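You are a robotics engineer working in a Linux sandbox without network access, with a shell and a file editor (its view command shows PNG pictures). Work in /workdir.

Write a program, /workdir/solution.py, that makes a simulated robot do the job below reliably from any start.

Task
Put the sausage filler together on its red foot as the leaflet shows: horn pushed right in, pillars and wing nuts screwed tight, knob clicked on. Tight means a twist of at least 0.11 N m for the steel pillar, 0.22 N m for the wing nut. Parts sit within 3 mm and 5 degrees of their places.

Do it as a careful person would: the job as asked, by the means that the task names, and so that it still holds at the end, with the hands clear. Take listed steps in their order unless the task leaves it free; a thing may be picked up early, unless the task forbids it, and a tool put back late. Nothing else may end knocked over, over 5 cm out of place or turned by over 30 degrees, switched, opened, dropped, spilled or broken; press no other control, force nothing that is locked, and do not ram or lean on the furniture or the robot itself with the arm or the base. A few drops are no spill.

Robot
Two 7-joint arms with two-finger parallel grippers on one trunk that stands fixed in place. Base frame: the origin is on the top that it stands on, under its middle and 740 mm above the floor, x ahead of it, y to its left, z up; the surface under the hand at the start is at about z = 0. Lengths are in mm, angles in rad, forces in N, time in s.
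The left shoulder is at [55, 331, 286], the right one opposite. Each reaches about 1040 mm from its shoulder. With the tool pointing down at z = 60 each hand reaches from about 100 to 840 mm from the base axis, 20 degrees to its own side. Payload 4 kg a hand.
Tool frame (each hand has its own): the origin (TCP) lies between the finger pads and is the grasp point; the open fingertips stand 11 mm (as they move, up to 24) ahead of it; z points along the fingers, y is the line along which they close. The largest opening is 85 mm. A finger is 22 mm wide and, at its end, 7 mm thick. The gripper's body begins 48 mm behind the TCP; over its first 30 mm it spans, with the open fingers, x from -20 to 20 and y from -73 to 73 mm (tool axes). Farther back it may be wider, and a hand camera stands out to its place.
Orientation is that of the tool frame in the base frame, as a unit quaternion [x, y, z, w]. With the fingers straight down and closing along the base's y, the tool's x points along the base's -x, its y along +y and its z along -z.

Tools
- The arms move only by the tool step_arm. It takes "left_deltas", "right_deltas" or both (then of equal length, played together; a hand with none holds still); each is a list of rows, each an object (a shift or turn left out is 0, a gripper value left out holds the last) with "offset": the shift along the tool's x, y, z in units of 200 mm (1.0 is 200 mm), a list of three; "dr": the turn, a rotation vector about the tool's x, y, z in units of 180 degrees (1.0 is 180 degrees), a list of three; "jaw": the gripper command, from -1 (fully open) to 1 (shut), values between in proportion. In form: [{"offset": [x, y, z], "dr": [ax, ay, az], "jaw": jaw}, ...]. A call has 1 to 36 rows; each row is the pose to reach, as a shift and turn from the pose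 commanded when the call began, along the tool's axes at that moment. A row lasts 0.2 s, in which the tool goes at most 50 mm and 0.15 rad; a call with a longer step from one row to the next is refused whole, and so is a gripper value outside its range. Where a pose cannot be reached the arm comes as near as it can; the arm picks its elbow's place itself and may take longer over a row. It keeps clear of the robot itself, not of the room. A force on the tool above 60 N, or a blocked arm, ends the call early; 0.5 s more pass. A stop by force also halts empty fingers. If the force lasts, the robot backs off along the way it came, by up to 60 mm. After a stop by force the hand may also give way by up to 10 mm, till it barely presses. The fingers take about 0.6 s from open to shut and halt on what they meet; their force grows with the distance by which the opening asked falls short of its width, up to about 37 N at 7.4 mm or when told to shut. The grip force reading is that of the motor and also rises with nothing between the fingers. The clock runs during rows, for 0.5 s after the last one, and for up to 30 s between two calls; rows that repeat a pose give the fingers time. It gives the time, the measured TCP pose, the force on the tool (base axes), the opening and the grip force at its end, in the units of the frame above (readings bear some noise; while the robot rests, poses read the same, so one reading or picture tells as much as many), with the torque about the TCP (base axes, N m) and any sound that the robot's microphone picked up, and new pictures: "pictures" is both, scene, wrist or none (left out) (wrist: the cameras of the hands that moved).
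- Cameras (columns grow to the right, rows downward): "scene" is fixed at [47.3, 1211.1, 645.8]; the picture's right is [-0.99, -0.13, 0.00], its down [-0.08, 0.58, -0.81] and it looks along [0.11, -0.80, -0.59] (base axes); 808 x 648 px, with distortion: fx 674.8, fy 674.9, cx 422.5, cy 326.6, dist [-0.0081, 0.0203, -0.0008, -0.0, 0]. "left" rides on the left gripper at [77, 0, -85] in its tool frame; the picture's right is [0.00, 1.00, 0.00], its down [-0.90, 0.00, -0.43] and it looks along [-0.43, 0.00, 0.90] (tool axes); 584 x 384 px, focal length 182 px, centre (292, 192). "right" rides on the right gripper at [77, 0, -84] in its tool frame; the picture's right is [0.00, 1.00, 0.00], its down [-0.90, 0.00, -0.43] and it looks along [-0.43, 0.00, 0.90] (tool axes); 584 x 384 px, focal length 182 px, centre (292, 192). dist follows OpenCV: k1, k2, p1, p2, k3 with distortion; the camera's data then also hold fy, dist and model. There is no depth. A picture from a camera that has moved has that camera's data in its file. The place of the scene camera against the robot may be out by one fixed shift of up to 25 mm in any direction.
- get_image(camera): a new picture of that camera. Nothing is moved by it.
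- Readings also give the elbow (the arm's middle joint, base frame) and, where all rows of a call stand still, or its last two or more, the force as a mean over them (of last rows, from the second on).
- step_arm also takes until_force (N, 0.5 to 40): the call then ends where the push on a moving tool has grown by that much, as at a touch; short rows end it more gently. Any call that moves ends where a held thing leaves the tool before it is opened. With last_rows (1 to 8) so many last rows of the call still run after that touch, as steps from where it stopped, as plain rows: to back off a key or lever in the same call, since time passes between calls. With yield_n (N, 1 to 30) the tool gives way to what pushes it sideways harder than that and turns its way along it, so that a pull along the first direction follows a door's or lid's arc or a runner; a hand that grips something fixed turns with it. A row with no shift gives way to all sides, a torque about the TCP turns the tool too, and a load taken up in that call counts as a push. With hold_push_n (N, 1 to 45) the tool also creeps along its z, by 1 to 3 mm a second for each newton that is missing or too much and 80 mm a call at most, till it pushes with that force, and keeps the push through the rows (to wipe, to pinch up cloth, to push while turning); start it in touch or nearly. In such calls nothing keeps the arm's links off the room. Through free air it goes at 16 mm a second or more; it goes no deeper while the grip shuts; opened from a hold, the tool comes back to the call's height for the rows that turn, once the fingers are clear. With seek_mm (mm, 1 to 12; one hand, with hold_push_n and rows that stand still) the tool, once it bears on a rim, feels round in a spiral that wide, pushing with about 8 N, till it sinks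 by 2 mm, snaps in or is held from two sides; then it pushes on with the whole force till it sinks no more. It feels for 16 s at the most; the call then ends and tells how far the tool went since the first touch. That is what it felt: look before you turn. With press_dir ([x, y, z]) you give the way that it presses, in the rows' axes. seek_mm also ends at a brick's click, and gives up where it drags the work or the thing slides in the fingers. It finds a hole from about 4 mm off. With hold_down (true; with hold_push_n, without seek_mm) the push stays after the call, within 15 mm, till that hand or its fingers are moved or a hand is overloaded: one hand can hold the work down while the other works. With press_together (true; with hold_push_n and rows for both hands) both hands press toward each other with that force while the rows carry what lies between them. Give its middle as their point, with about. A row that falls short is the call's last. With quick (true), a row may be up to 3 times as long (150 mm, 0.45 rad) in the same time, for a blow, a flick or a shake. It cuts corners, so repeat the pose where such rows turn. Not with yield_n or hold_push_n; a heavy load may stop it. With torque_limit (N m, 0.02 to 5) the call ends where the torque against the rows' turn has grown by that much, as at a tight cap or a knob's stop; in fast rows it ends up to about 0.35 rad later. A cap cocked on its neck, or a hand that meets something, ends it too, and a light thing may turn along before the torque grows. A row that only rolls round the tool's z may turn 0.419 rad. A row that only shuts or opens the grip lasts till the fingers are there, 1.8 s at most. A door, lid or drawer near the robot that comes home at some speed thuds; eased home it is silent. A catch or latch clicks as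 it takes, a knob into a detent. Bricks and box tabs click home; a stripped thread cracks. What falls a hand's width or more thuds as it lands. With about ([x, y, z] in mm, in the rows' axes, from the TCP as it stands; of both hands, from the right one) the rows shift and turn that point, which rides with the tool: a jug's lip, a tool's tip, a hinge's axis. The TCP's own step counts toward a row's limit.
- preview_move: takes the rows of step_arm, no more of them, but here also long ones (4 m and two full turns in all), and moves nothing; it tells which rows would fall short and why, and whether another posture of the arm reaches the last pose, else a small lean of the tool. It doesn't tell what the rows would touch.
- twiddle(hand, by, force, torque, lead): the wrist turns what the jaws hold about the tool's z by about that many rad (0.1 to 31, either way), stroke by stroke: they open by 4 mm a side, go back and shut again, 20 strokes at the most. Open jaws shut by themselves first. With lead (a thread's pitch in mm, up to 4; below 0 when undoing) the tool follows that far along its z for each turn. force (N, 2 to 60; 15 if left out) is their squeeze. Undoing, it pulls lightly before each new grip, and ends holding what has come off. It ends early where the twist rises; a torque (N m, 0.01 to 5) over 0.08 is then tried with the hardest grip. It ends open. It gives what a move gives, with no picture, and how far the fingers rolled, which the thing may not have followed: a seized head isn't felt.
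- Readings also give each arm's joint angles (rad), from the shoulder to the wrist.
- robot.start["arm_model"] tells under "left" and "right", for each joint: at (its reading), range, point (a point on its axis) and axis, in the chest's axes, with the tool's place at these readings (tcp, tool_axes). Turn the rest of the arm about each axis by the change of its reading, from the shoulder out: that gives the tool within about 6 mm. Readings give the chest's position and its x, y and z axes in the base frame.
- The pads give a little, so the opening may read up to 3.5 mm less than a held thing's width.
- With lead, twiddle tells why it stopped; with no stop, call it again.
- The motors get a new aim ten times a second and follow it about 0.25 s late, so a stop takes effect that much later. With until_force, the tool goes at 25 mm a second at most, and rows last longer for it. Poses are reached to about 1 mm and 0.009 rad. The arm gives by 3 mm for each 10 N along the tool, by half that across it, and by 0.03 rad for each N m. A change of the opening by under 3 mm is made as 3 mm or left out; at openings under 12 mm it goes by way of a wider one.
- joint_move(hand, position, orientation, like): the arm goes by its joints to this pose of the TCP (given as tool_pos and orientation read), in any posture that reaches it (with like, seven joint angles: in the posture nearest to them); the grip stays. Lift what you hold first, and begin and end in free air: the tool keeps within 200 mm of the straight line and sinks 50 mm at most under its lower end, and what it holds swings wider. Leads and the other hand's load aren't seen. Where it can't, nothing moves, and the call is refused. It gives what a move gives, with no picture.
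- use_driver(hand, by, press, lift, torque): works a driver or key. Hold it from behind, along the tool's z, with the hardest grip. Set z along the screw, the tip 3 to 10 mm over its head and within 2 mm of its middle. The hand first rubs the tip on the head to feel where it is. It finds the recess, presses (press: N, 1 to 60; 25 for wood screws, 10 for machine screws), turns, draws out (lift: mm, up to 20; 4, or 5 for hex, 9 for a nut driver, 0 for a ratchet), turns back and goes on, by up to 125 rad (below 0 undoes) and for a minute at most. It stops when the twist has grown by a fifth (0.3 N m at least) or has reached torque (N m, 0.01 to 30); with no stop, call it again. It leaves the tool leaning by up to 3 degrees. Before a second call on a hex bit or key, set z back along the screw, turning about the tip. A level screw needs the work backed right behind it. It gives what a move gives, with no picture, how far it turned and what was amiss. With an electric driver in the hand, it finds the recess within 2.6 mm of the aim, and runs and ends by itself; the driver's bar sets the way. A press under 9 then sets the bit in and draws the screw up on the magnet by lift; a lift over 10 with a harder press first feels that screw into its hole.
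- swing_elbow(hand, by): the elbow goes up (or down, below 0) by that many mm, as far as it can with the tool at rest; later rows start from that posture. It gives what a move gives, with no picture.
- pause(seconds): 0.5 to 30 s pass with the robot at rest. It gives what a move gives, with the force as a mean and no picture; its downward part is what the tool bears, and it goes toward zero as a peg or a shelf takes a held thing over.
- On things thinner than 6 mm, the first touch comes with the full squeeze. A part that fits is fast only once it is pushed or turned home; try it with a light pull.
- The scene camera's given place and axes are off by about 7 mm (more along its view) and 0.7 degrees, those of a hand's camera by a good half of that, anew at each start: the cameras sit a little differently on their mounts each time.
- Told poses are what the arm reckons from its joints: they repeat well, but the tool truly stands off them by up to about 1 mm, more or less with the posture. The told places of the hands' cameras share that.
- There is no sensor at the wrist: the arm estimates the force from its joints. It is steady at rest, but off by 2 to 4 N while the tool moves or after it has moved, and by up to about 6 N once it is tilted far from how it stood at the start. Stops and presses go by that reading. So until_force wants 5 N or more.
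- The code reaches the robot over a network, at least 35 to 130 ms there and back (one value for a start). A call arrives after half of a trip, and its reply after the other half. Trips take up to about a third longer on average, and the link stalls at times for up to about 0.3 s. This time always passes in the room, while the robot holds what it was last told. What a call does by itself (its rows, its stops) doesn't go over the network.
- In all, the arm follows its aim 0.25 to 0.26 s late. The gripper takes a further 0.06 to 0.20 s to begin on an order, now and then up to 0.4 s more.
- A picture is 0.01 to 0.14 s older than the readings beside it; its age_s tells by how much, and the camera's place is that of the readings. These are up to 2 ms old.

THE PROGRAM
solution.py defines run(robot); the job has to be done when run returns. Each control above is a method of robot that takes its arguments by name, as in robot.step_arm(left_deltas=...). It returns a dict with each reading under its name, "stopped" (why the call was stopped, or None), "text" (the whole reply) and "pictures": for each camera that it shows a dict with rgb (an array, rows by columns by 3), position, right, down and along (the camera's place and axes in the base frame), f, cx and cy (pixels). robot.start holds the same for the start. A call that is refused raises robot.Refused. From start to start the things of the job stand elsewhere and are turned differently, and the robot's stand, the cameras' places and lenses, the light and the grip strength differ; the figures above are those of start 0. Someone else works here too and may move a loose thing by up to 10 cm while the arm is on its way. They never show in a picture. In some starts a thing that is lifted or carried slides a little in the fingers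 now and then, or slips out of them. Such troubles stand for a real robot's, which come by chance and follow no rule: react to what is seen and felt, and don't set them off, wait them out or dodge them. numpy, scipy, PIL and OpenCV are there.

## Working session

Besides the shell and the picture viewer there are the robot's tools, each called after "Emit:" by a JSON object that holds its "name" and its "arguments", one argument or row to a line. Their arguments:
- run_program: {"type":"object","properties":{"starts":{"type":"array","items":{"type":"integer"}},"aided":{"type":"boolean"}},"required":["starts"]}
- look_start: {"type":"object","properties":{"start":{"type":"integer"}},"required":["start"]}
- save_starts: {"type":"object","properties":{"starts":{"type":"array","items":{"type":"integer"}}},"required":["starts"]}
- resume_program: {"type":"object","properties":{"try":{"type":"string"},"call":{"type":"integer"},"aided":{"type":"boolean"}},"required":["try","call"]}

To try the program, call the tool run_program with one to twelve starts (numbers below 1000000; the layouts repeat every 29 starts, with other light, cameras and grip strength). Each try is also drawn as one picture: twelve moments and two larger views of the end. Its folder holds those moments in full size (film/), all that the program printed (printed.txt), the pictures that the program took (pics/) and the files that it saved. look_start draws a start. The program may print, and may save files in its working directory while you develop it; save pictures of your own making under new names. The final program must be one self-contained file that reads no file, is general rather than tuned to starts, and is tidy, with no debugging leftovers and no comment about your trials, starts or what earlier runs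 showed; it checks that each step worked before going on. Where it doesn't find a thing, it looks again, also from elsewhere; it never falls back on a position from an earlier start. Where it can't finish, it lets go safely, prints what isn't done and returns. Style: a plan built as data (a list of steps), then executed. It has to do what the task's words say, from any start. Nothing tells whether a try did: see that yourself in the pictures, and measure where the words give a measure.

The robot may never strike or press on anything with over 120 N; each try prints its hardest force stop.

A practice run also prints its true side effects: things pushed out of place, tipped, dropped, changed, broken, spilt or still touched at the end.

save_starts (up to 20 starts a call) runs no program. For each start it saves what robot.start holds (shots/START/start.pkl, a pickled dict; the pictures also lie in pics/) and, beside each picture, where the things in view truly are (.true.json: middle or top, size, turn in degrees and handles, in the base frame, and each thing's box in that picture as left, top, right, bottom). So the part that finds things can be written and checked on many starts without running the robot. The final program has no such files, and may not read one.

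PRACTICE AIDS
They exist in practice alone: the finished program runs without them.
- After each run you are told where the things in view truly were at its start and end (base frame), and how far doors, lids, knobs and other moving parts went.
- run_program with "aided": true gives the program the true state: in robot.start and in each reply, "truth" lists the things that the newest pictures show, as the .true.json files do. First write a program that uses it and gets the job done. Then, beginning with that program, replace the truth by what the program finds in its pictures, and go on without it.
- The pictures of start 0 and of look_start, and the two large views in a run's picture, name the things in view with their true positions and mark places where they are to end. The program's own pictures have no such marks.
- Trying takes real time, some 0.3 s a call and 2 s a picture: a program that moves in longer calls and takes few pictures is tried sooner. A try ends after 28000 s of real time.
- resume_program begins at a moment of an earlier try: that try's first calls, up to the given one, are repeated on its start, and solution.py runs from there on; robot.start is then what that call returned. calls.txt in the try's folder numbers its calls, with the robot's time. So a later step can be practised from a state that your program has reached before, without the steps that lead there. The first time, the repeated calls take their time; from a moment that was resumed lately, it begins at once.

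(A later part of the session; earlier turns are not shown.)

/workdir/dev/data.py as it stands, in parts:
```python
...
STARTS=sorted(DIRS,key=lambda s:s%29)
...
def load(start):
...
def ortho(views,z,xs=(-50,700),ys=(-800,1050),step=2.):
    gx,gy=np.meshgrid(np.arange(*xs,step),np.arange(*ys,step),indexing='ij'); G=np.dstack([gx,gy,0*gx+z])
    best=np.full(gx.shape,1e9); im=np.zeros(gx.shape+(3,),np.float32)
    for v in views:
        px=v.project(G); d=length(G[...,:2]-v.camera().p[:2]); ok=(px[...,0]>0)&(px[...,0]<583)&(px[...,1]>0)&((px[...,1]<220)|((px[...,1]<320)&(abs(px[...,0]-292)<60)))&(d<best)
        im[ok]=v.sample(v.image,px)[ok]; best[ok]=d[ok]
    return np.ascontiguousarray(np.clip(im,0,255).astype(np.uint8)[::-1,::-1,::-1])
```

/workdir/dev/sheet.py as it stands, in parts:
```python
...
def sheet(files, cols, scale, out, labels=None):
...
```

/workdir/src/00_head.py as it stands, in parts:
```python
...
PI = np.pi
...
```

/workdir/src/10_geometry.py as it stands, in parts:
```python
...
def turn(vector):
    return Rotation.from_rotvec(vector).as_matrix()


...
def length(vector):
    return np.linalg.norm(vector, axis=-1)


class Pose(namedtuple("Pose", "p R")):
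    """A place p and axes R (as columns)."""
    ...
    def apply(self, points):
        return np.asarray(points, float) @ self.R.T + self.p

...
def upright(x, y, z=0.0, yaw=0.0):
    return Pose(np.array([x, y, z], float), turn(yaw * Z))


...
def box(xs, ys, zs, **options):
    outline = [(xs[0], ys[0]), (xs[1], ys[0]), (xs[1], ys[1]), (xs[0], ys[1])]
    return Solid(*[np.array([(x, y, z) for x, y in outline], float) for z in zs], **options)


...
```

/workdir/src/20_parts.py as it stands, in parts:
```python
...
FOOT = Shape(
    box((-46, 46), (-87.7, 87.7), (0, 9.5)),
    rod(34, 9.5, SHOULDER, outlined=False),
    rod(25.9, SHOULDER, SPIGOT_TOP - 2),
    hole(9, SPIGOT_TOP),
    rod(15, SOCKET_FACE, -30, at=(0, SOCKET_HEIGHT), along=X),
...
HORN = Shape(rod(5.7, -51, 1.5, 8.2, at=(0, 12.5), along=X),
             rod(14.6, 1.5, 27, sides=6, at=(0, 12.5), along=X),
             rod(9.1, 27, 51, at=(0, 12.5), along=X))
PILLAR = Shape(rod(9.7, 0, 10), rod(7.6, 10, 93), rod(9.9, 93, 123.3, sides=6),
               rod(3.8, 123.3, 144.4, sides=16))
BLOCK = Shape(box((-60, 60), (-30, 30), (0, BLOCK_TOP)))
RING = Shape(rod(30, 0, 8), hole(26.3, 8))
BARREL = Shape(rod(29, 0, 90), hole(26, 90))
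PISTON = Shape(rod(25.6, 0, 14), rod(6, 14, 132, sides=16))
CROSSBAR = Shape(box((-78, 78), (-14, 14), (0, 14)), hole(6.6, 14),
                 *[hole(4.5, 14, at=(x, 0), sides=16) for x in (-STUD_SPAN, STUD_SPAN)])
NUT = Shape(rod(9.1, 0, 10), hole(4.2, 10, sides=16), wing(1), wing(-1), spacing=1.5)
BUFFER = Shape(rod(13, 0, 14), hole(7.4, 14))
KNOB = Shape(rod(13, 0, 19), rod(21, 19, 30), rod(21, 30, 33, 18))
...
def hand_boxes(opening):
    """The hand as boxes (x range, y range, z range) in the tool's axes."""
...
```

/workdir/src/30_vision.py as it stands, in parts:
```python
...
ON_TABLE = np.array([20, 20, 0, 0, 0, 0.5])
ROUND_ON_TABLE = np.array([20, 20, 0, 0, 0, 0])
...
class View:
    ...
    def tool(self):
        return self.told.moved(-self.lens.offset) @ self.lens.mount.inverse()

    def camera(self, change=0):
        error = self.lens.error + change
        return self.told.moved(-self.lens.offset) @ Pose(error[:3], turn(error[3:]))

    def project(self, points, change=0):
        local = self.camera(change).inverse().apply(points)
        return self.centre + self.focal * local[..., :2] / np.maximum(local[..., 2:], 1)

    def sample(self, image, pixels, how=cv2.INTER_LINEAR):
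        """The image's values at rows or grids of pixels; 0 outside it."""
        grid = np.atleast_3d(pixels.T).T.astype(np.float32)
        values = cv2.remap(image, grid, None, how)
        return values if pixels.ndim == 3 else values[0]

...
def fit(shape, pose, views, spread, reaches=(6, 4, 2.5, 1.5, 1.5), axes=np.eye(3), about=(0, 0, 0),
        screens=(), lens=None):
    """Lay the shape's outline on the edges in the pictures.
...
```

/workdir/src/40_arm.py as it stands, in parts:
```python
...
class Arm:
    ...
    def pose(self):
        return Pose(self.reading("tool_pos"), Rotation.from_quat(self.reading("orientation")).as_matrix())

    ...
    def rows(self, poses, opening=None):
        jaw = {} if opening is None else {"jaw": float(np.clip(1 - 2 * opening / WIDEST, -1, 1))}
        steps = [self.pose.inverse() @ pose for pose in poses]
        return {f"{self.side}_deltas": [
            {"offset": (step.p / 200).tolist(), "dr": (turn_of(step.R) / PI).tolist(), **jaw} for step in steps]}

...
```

View /workdir/dev/out/a.png

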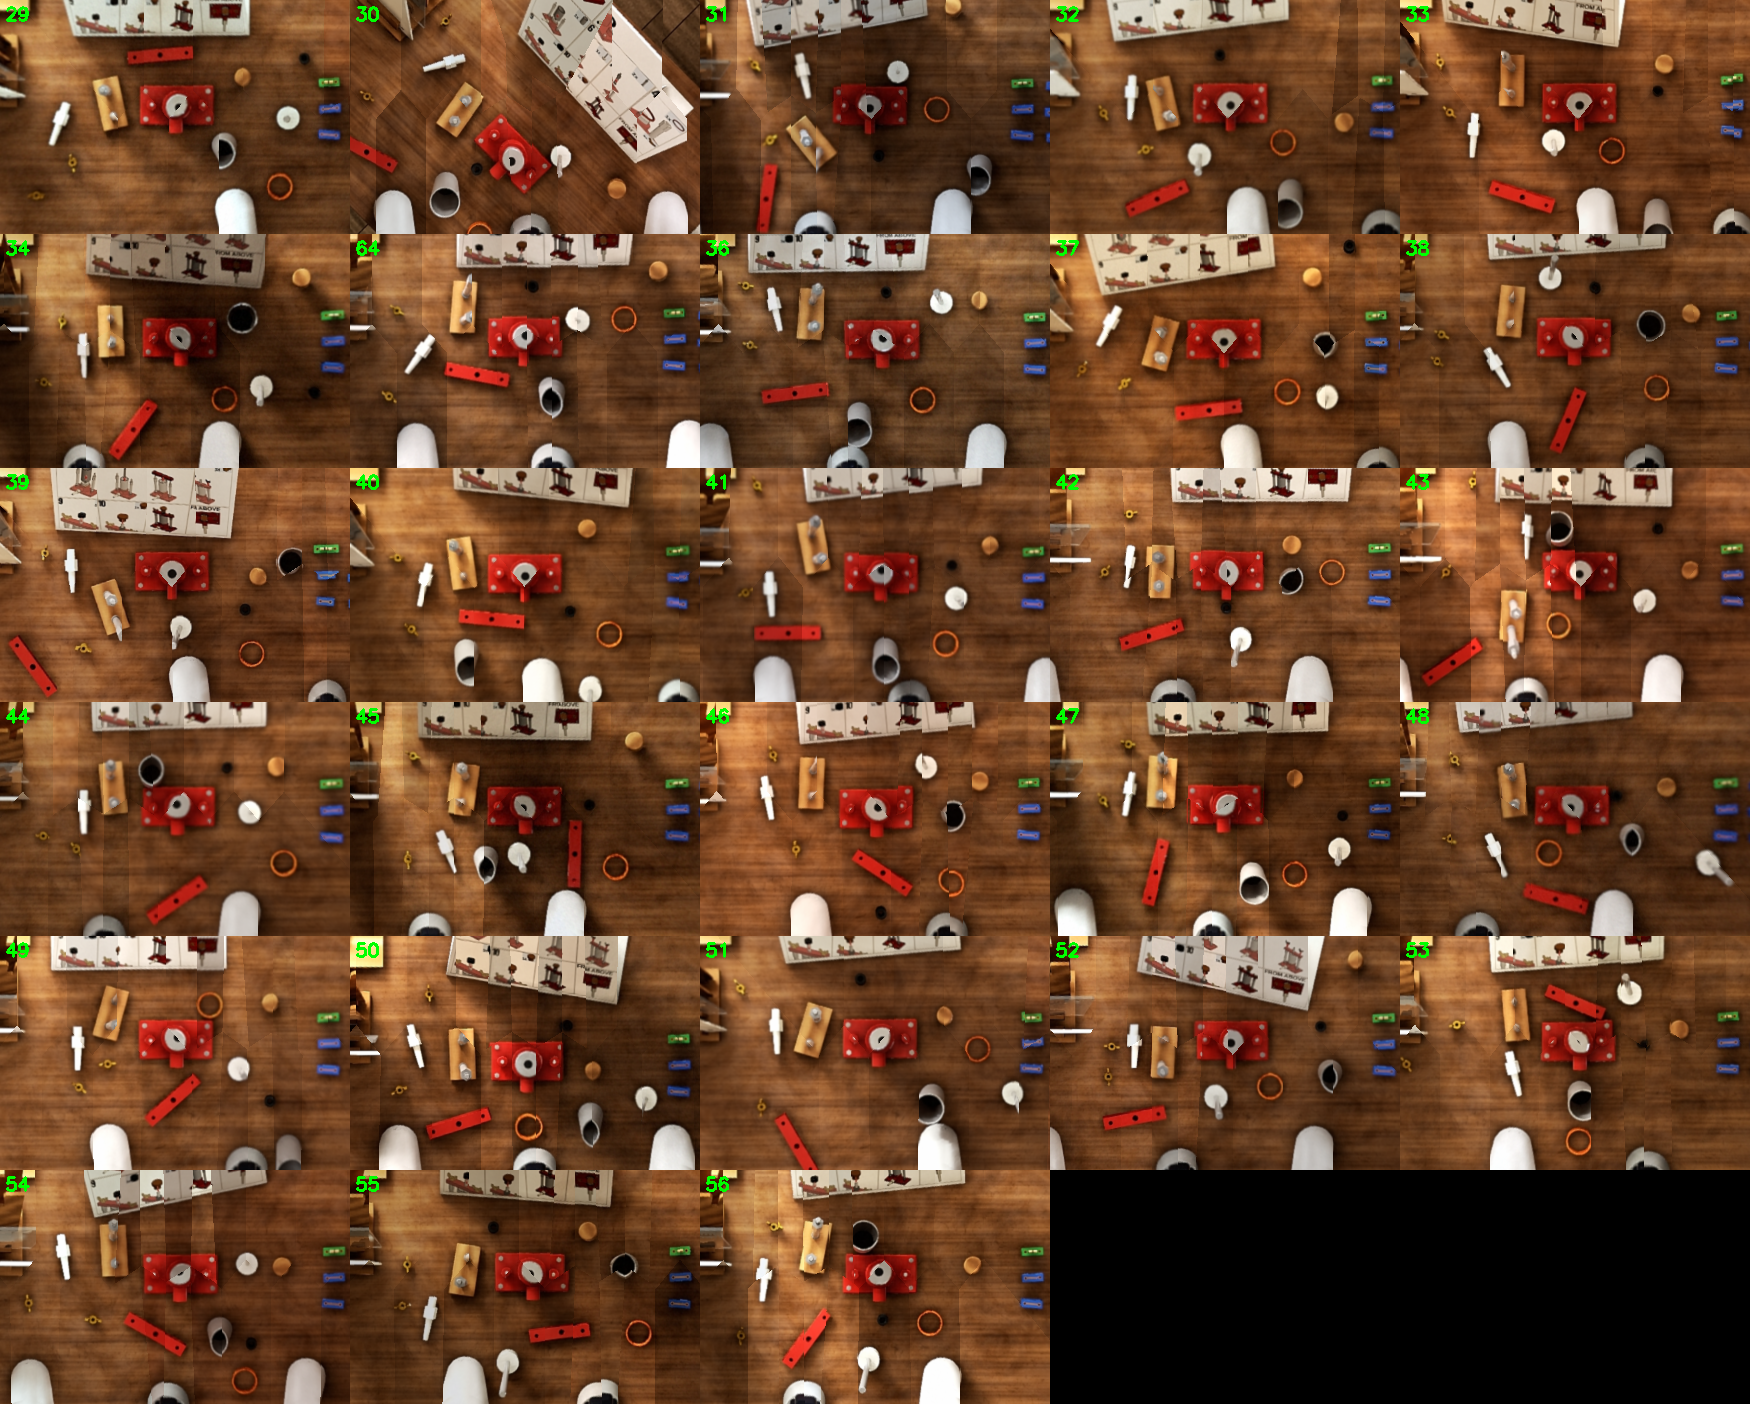

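```bash
cd /workdir/dev; cat > t.py <<'E'
from data import *
import collections
def tpose(t):
    n=t['name']; d={'white filling horn':90,'steel pillar':90}.get(n,0)
    return upright(*t['centre'][:2],0,np.radians(t['yaw']+d))
SP={'orange seal ring':[(28*np.cos(a),28*np.sin(a),7) for a in range(12)],'rubber buffer':[(10*np.cos(a),10*np.sin(a),14) for a in range(12)],
'wooden push knob':[(12*np.cos(a),12*np.sin(a),33) for a in range(12)],'white piston':[(17*np.cos(a),17*np.sin(a),14) for a in range(12)],
'steel barrel':[(27.5*np.cos(a),27.5*np.sin(a),90) for a in range(12)],'red crossbar':[(x,y,14) for x in (-40,-20,20,40) for y in (-7,7)],
'white filling horn':[(x,0,20) for x in range(-30,40,8)],'wing nut':[(7*np.cos(a),7*np.sin(a),10) for a in range(12)],'pillar block':[(x,y,16) for x in (-50,0,50) for y in (-20,20)],'steel pillar':[(0,0,z) for z in range(40,140,10)]}
out=collections.defaultdict(list)
for s in STARTS:
    V,T=load(s); vs=V['left']+V['right']
    for t in T:
        if t['name'] not in SP: continue
        P=tpose(t); v=min(vs,key=lambda v:length((v.camera().p+v.camera().R[:,2]*80-P.p)[:2]))
        c=np.log(v.sample(v.image,v.project(P.apply(SP[t['name']])))+4)
        g=np.array([(x,y,0) for x in range(-90,91,6) for y in range(-90,91,6)])+P.p
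        b=np.median(np.log(v.sample(v.image,v.project(g))+4),0)
        out[t['name']].append(np.r_[np.median(c,0)-b,np.median(c,0)])
        out['table'].append(np.r_[b,b])
M=np.array([[1/3,1/3,1/3],[1,-1,0],[0,1,-1]])
for n,v in out.items():
    v=np.array(v); a=v[:,:3]@M.T; b=v[:,3:]@M.T
    print(f'{n:20s}',len(v),'rel',np.median(a,0),a.std(0),'abs',np.median(b,0),b.std(0))
E
python3 t.py
```

```text
orange seal ring     28 rel [0.18 0.15 0.19] [0.29 0.12 0.14] abs [4.07 0.73 0.87] [0.29 0.11 0.13]
table                336 rel [4.16 0.53 0.63] [0.26 0.08 0.07] abs [4.16 0.53 0.63] [0.26 0.08 0.07]
steel barrel         28 rel [ 0.64 -0.37 -0.52] [0.34 0.13 0.18] abs [4.47 0.16 0.14] [0.36 0.14 0.17]
white piston         28 rel [ 1.43 -0.51 -0.61] [0.17 0.05 0.05] abs [5.39 0.04 0.07] [0.09 0.02 0.03]
red crossbar         28 rel [ 0.02  0.94 -0.29] [0.11 0.13 0.05] abs [4.07 1.58 0.35] [0.19 0.12 0.06]
rubber buffer        28 rel [-1.18 -0.08 -0.26] [0.23 0.14 0.15] abs [2.8  0.46 0.41] [0.33 0.12 0.14]
white filling horn   28 rel [ 1.17 -0.48 -0.58] [0.18 0.04 0.04] abs [5.49 0.   0.01] [0.11 0.02 0.02]
steel pillar         56 rel [ 0.65 -0.41 -0.52] [0.3  0.14 0.15] abs [4.89 0.13 0.12] [0.29 0.13 0.13]
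wing nut             56 rel [-0.02 -0.07  0.43] [0.23 0.07 0.17] abs [4.28 0.4  1.01] [0.3  0.08 0.19]
wooden push knob     28 rel [ 0.56 -0.07  0.03] [0.09 0.04 0.04] abs [4.69 0.45 0.69] [0.2  0.07 0.07]
pillar block         28 rel [ 0.66 -0.21 -0.06] [0.12 0.07 0.07] abs [4.94 0.31 0.58] [0.14 0.07 0.09]
```

```bash
cd /workdir; cat > dev/det.py <<'E'
from data import *
TINT=np.array([[1/6,1/6,1/6],[1,-1,0],[0,1,-1]],np.float32)
def clear_mask(v):
    if not hasattr(v,'_m'):
        m=np.ones(v.image.shape[:2],np.float32); m[[0,-1]]=0; m[:,[0,-1]]=0
        for b in [box(*np.add(r,(-2,2))) for r in hand_boxes(v.opening)[:9]]:
            c=b.corners.copy(); c[:,2]=np.maximum(c[:,2],-92)
            cv2.fillConvexPoly(m,cv2.convexHull(v.project(v.tool.apply(c)).round().astype(np.int32)),0)
        v._m=m; v._t=np.log(v.image+8)@TINT.T
    return v._m
STEP=2.
class Top:
    def __init__(s,views,centre,radius):
        s.views=views; a=np.arange(-radius,radius+1,STEP); s.grid=np.dstack([*np.meshgrid(a,a),np.zeros((len(a),)*2)])+centre*(1,1,0); s.c={}
    def at(s,level):
        if level not in s.c:
            G=s.grid+level*Z; tot=0; W=1e-6
            for v in s.views:
                m=clear_mask(v); px=v.project(G); ray=v.camera().p-G
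                w=(v.sample(m,px)*(ray[...,2]/length(ray))**POW)[...,None].astype(np.float32)
                tot=tot+w*v.sample(v._t,px); W=W+w
            s.c[level]=tot/W
        return s.c[level]
POW=12
def rest_pose(shape,tilt,floor=0):
    R=turn(tilt); c=np.vstack([s.corners for s in shape.solids])@R.T
    return Pose(np.r_[-(c.min(0)+c.max(0))[:2]/2,floor-c[:,2].min()],R)
def stencil(shape,pose,n):
    im=np.zeros((4*(2*n+1),)*2,np.float32)
    for s in shape.solids:
        pts=(pose.apply(s.corners)[:,:2]/STEP+n+0.5)*4-0.5
        if s.opaque or abs(pose.R[2,2])>0.9: cv2.fillConvexPoly(im,cv2.convexHull(pts.round().astype(np.int32)),float(s.opaque))
    return cv2.GaussianBlur(cv2.resize(im,None,fx=.25,fy=.25,interpolation=cv2.INTER_AREA),(0,0),0.8)
def cands(top,shape,rest,level,tint,period,K=4):
    I=top.at(level); tint=np.array(tint,np.float32); u=tint/length(tint); along=I@u; sq=(I*I).sum(2)
    rad=max(length(rest.apply(s.corners)[:,:2]).max() for s in shape.solids); n=int(rad/STEP)+7
    yaws=np.arange(0,period+1e-9,min(0.3,8/rad)); S=[]
    for y in yaws:
        t=stencil(shape,upright(0,0,0,y)@rest,n); w=cv2.dilate((t>0.3).astype(np.float32),cv2.getStructuringElement(cv2.MORPH_ELLIPSE,(9,9))); w/=w.sum()
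        t=t-(t*w).sum(); sd=np.sqrt((w*t*t).sum())
        f=lambda a,k: cv2.filter2D(a,-1,k)
        m=f(I,w); var=f(sq,w)-(m*m).sum(2)
        S.append(f(along,w*t/sd)/np.sqrt(np.maximum(var,0)+(0.4*sd*length(tint))**2))
    S=np.array(S); best=S.max(0); pk=np.argwhere(best==cv2.dilate(best,np.ones((15,15))))
    pk=sorted(map(tuple,pk),key=lambda p:-best[p])[:K]
    return [(best[p],upright(*top.grid[p],yaws[S[:,p[0],p[1]].argmax()])@rest) for p in pk]
O=np.zeros(3)
KINDS={'foot':(FOOT,O,0,16,(0,.94,-.29),2*PI),
'orange seal ring':(RING,O,0,6,(.15,.25,.3),0),'steel barrel':(BARREL,O,0,88,(0,-.37,-.52),0),'white piston':(PISTON,O,0,12,(.7,-.5,-.6),0),
'red crossbar':(CROSSBAR,O,0,12,(0,.94,-.29),PI),'rubber buffer':(BUFFER,O,0,12,(-.6,-.08,-.26),0),'white filling horn':(HORN,O,0,12,(.6,-.48,-.58),2*PI),
'steel pillar':(PILLAR,O,16,135,(.3,-.41,-.52),0),'wing nut':(NUT,O,0,12,(0,-.1,.5),PI),'wooden push knob':(KNOB,O,0,28,(.28,-.07,.03),0),'pillar block':(BLOCK,O,0,16,(.33,-.21,-.06),PI)}
def near(views,p,n=5): return sorted(views,key=lambda v:length((v.camera().p+v.camera().R[:,2]*100-p)[:2]))[:n]
if __name__=='__main__':
    import time,collections
    res=collections.defaultdict(list)
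    for s in STARTS[int(sys.argv[1]):int(sys.argv[2])]:
        t0=time.time(); V,T=load(s); vs=V['left']+V['right']; c=np.mean([t['centre'] for t in T if t['name'] in KINDS],0)
        top=Top([v for v in vs if abs(v.camera().p[1]-c[1])<600],c,460)
        for name,(shape,tilt,floor,level,tint,period) in KINDS.items():
            C=cands(top,shape,rest_pose(shape,tilt,floor),level,tint,period,K=5)
            tr=[np.array(t['centre']) for t in T if t['name']==name]; rows=[]
            for sc,p in C:
                f=fit(shape,p,near(vs,p.p),ON_TABLE if period else ROUND_ON_TABLE,reaches=(3,2,1.5))
                e=min([length((f.pose.p-t)[:2]) for t in tr]) if tr else (0 if not rows else 99)
                rows.append((sc,f.support,e,*f.pose.p[:2]))
            res[name].append((s,np.array(rows),max(1,len(tr))))
        print(s,round(time.time()-t0,1),end='; ',flush=True)
    pickle.dump(dict(res),open(f'out/det{sys.argv[1]}.pkl','wb'))
E
cat > dev/detrep.py <<'E'
import pickle,numpy as np,sys
np.set_printoptions(precision=2,suppress=True,linewidth=200)
A=pickle.load(open('out/det0.pkl','rb')); B=pickle.load(open('out/det14.pkl','rb'))
for n in A:
    L=A[n]+B[n]; t=np.vstack([r[r[:,2]<12] for s,r,k in L]); f=np.vstack([r[r[:,2]>=12] for s,r,k in L])
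    miss=[s for s,r,k in L if (r[:,2]<12).sum()<k]
    wrong=[s for s,r,k in L if (r[np.argsort(-r[:,0]*r[:,1])[:k],2]>=12).any()]
    print(f'{n:19s} true ncc',np.percentile(t[:,0],[0,50]),'sup',np.percentile(t[:,1],[0,50]),'prod',np.percentile(t[:,0]*t[:,1],[0,50]),'err',np.percentile(t[:,2],[50,100]),'| false',f[:,:2].max(0),round((f[:,0]*f[:,1]).max(),2),'miss',miss,'wrong',wrong)
E
cd dev; export OMP_NUM_THREADS=1; (python3 det.py 0 14 & python3 det.py 14 28; wait); echo; python3 detrep.py
```

```text
29 15.8; 43 16.5; 44 17.2; 30 19.7; 45 16.5; 31 16.3; 46 16.2; 32 15.5; 47 17.9; 33 19.7; 48 18.8; 34 20.3; 49 19.3; 64 18.6; 50 17.4; 36 16.8; 51 14.6; 37 14.9; 52 15.9; 38 16.3; 53 18.7; 39 17.8; 54 20.8; 40 19.7; 55 18.3; 41 19.7; 56 20.0; 42 20.2; 
foot                true ncc [0.43 0.51] sup [0.44 0.62] prod [0.22 0.33] err [0. 0.] | false [0.38 0.22] 0.07 miss [] wrong []
orange seal ring    true ncc [0.15 0.33] sup [0.45 0.64] prod [0.08 0.2 ] err [ 4.1  10.45] | false [0.21 0.37] 0.07 miss [] wrong []
steel barrel        true ncc [0.22 0.3 ] sup [0.45 0.63] prod [0.11 0.19] err [3.33 9.2 ] | false [0.3  0.35] 0.07 miss [] wrong []
white piston        true ncc [0.66 0.81] sup [0.35 0.54] prod [0.29 0.44] err [ 3.72 10.06] | false [0.71 0.35] 0.2 miss [] wrong []
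red crossbar        true ncc [0.57 0.68] sup [0.44 0.64] prod [0.3  0.44] err [4.   9.55] | false [0.5  0.44] 0.2 miss [] wrong []
rubber buffer       true ncc [0.43 0.55] sup [0.37 0.61] prod [0.18 0.3 ] err [ 3.53 10.14] | false [0.56 0.4 ] 0.19 miss [48] wrong [48]
white filling horn  true ncc [0.76 0.82] sup [0.31 0.55] prod [0.24 0.44] err [4.19 9.43] | false [0.7  0.42] 0.28 miss [] wrong []
steel pillar        true ncc [0.68 0.8 ] sup [0.26 0.44] prod [0.2  0.35] err [3.77 9.19] | false [0.76 0.32] 0.2 miss [] wrong []
wing nut            true ncc [0.34 0.59] sup [0.32 0.51] prod [0.14 0.3 ] err [ 4.46 11.32] | false [0.41 0.34] 0.12 miss [] wrong []
wooden push knob    true ncc [0.6  0.78] sup [0.44 0.59] prod [0.34 0.44] err [3.7  9.58] | false [0.66 0.31] 0.18 miss [] wrong []
pillar block        true ncc [0.65 0.7 ] sup [0.35 0.65] prod [0.24 0.44] err [3.88 9.27] | false [0.66 0.46] 0.26 miss [] wrong []
```

```bash
cd /workdir
cat > dev/ster.py <<'E'
from det import *
def detail(v):
    if not hasattr(v,'_d'):
        m=clear_mask(v); g=v._t; d=(g-cv2.GaussianBlur(g,(0,0),2.5))*np.float32([2,0.7,0.7])
        v._d=d*cv2.erode(m,np.ones((9,9)))[...,None]
    return v._d
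def K(v): return np.array([[v.focal,0,v.centre[0]],[0,v.focal,v.centre[1]],[0,0,1]])
def to_plane(v,z):
    c=v.camera(); return K(v)@c.R.T@np.c_[X,Y,z*Z-c.p]
def relief(v,others,top=290):
    eye=v.camera().p; base=max(length(o.camera().p-eye) for o in others)
    inv=np.arange(1/(eye[2]+25),1/max(eye[2]-top,110),0.8/(base*v.focal)); zs=eye[2]-1/inv
    a=detail(v); ones=np.ones((1,3),np.float32)
    mean=lambda p: cv2.blur(cv2.transform(p,ones),(WIN,WIN))
    aa=mean(a*a); S=[]
    for z in zs:
        s=[]
        for o in others:
            b=cv2.warpPerspective(detail(o),to_plane(o,z)@np.linalg.inv(to_plane(v,z)),a.shape[1::-1],flags=cv2.INTER_LINEAR|cv2.WARP_INVERSE_MAP)
            s.append((2*mean(a*b)/(aa+mean(b*b)+EPS))[::2,::2])
        S.append(np.min(s,0))
    S=np.array(S); k=S.argmax(0); best=S.max(0)
    rival=np.where(np.abs(np.arange(len(zs))[:,None,None]-k)>4,S,0).max(0)
    r,c=np.nonzero((best>0.7)&(rival<best-0.2)&(k>0)&(k<len(zs)-1)); k=k[r,c]
    lo,mid,hi=S[k-1,r,c],S[k,r,c],S[k+1,r,c]; z=np.interp(k+0.5*(lo-hi)/(lo-2*mid+hi-1e-9),np.arange(len(zs)),zs)
    rays=np.c_[2*c,2*r,np.ones(len(r))]@np.linalg.inv(K(v)).T@v.camera().R.T
    return eye+rays*((z-eye[2])/rays[:,2])[:,None]
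WIN=7; EPS=0.002
if __name__=='__main__':
    import time
    from scipy.spatial import cKDTree
    ims=[]
    for s in map(int,sys.argv[1:]):
        V,T=load(s); t0=time.time(); P=[]
        for vs in V.values():
            for i in range(1,len(vs)-1): P.append(relief(vs[i],[vs[i-1],vs[i+1]]))
        P=np.vstack(P); P=P[(P[:,0]>-100)&(P[:,0]<750)&(abs(P[:,1])<1100)]
        n=cKDTree(P).query_ball_point(P,8,return_length=True); print(s,len(P),(n>=6).sum(),time.time()-t0,'table z',np.median(P[abs(P[:,2])<20,2])); P=P[n>=6]
        H=np.full((284,734),-30.); i=((750-P[:,0])/3).astype(int); j=((1100-P[:,1])/3).astype(int); np.maximum.at(H,(i,j),P[:,2])
        H=cv2.dilate(H,np.ones((2,2)))
        im=cv2.applyColorMap(np.clip(40+H*0.8,0,255).astype(np.uint8),cv2.COLORMAP_TURBO); im[H<12]=(90,90,90); im[H<-29]=0
        ims+=[im,ortho(V['left']+V['right'],0,xs=(-100,752),ys=(-1100,1102),step=3)]
    sheet(ims,2,1,'out/a.png')
E
cd dev; python3 ster.py 29 30 43 48 34
```

```text
29 130741 126517 27.991727113723755 table z 6.113540485404144
30 109030 106835 27.212307453155518 table z 0.990575751690983
43 123759 119291 27.955349445343018 table z 5.219712458839439
48 121851 117835 26.215401887893677 table z 6.329692051257837
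34 108189 103261 28.5494647026062 table z 3.03446841465626
```

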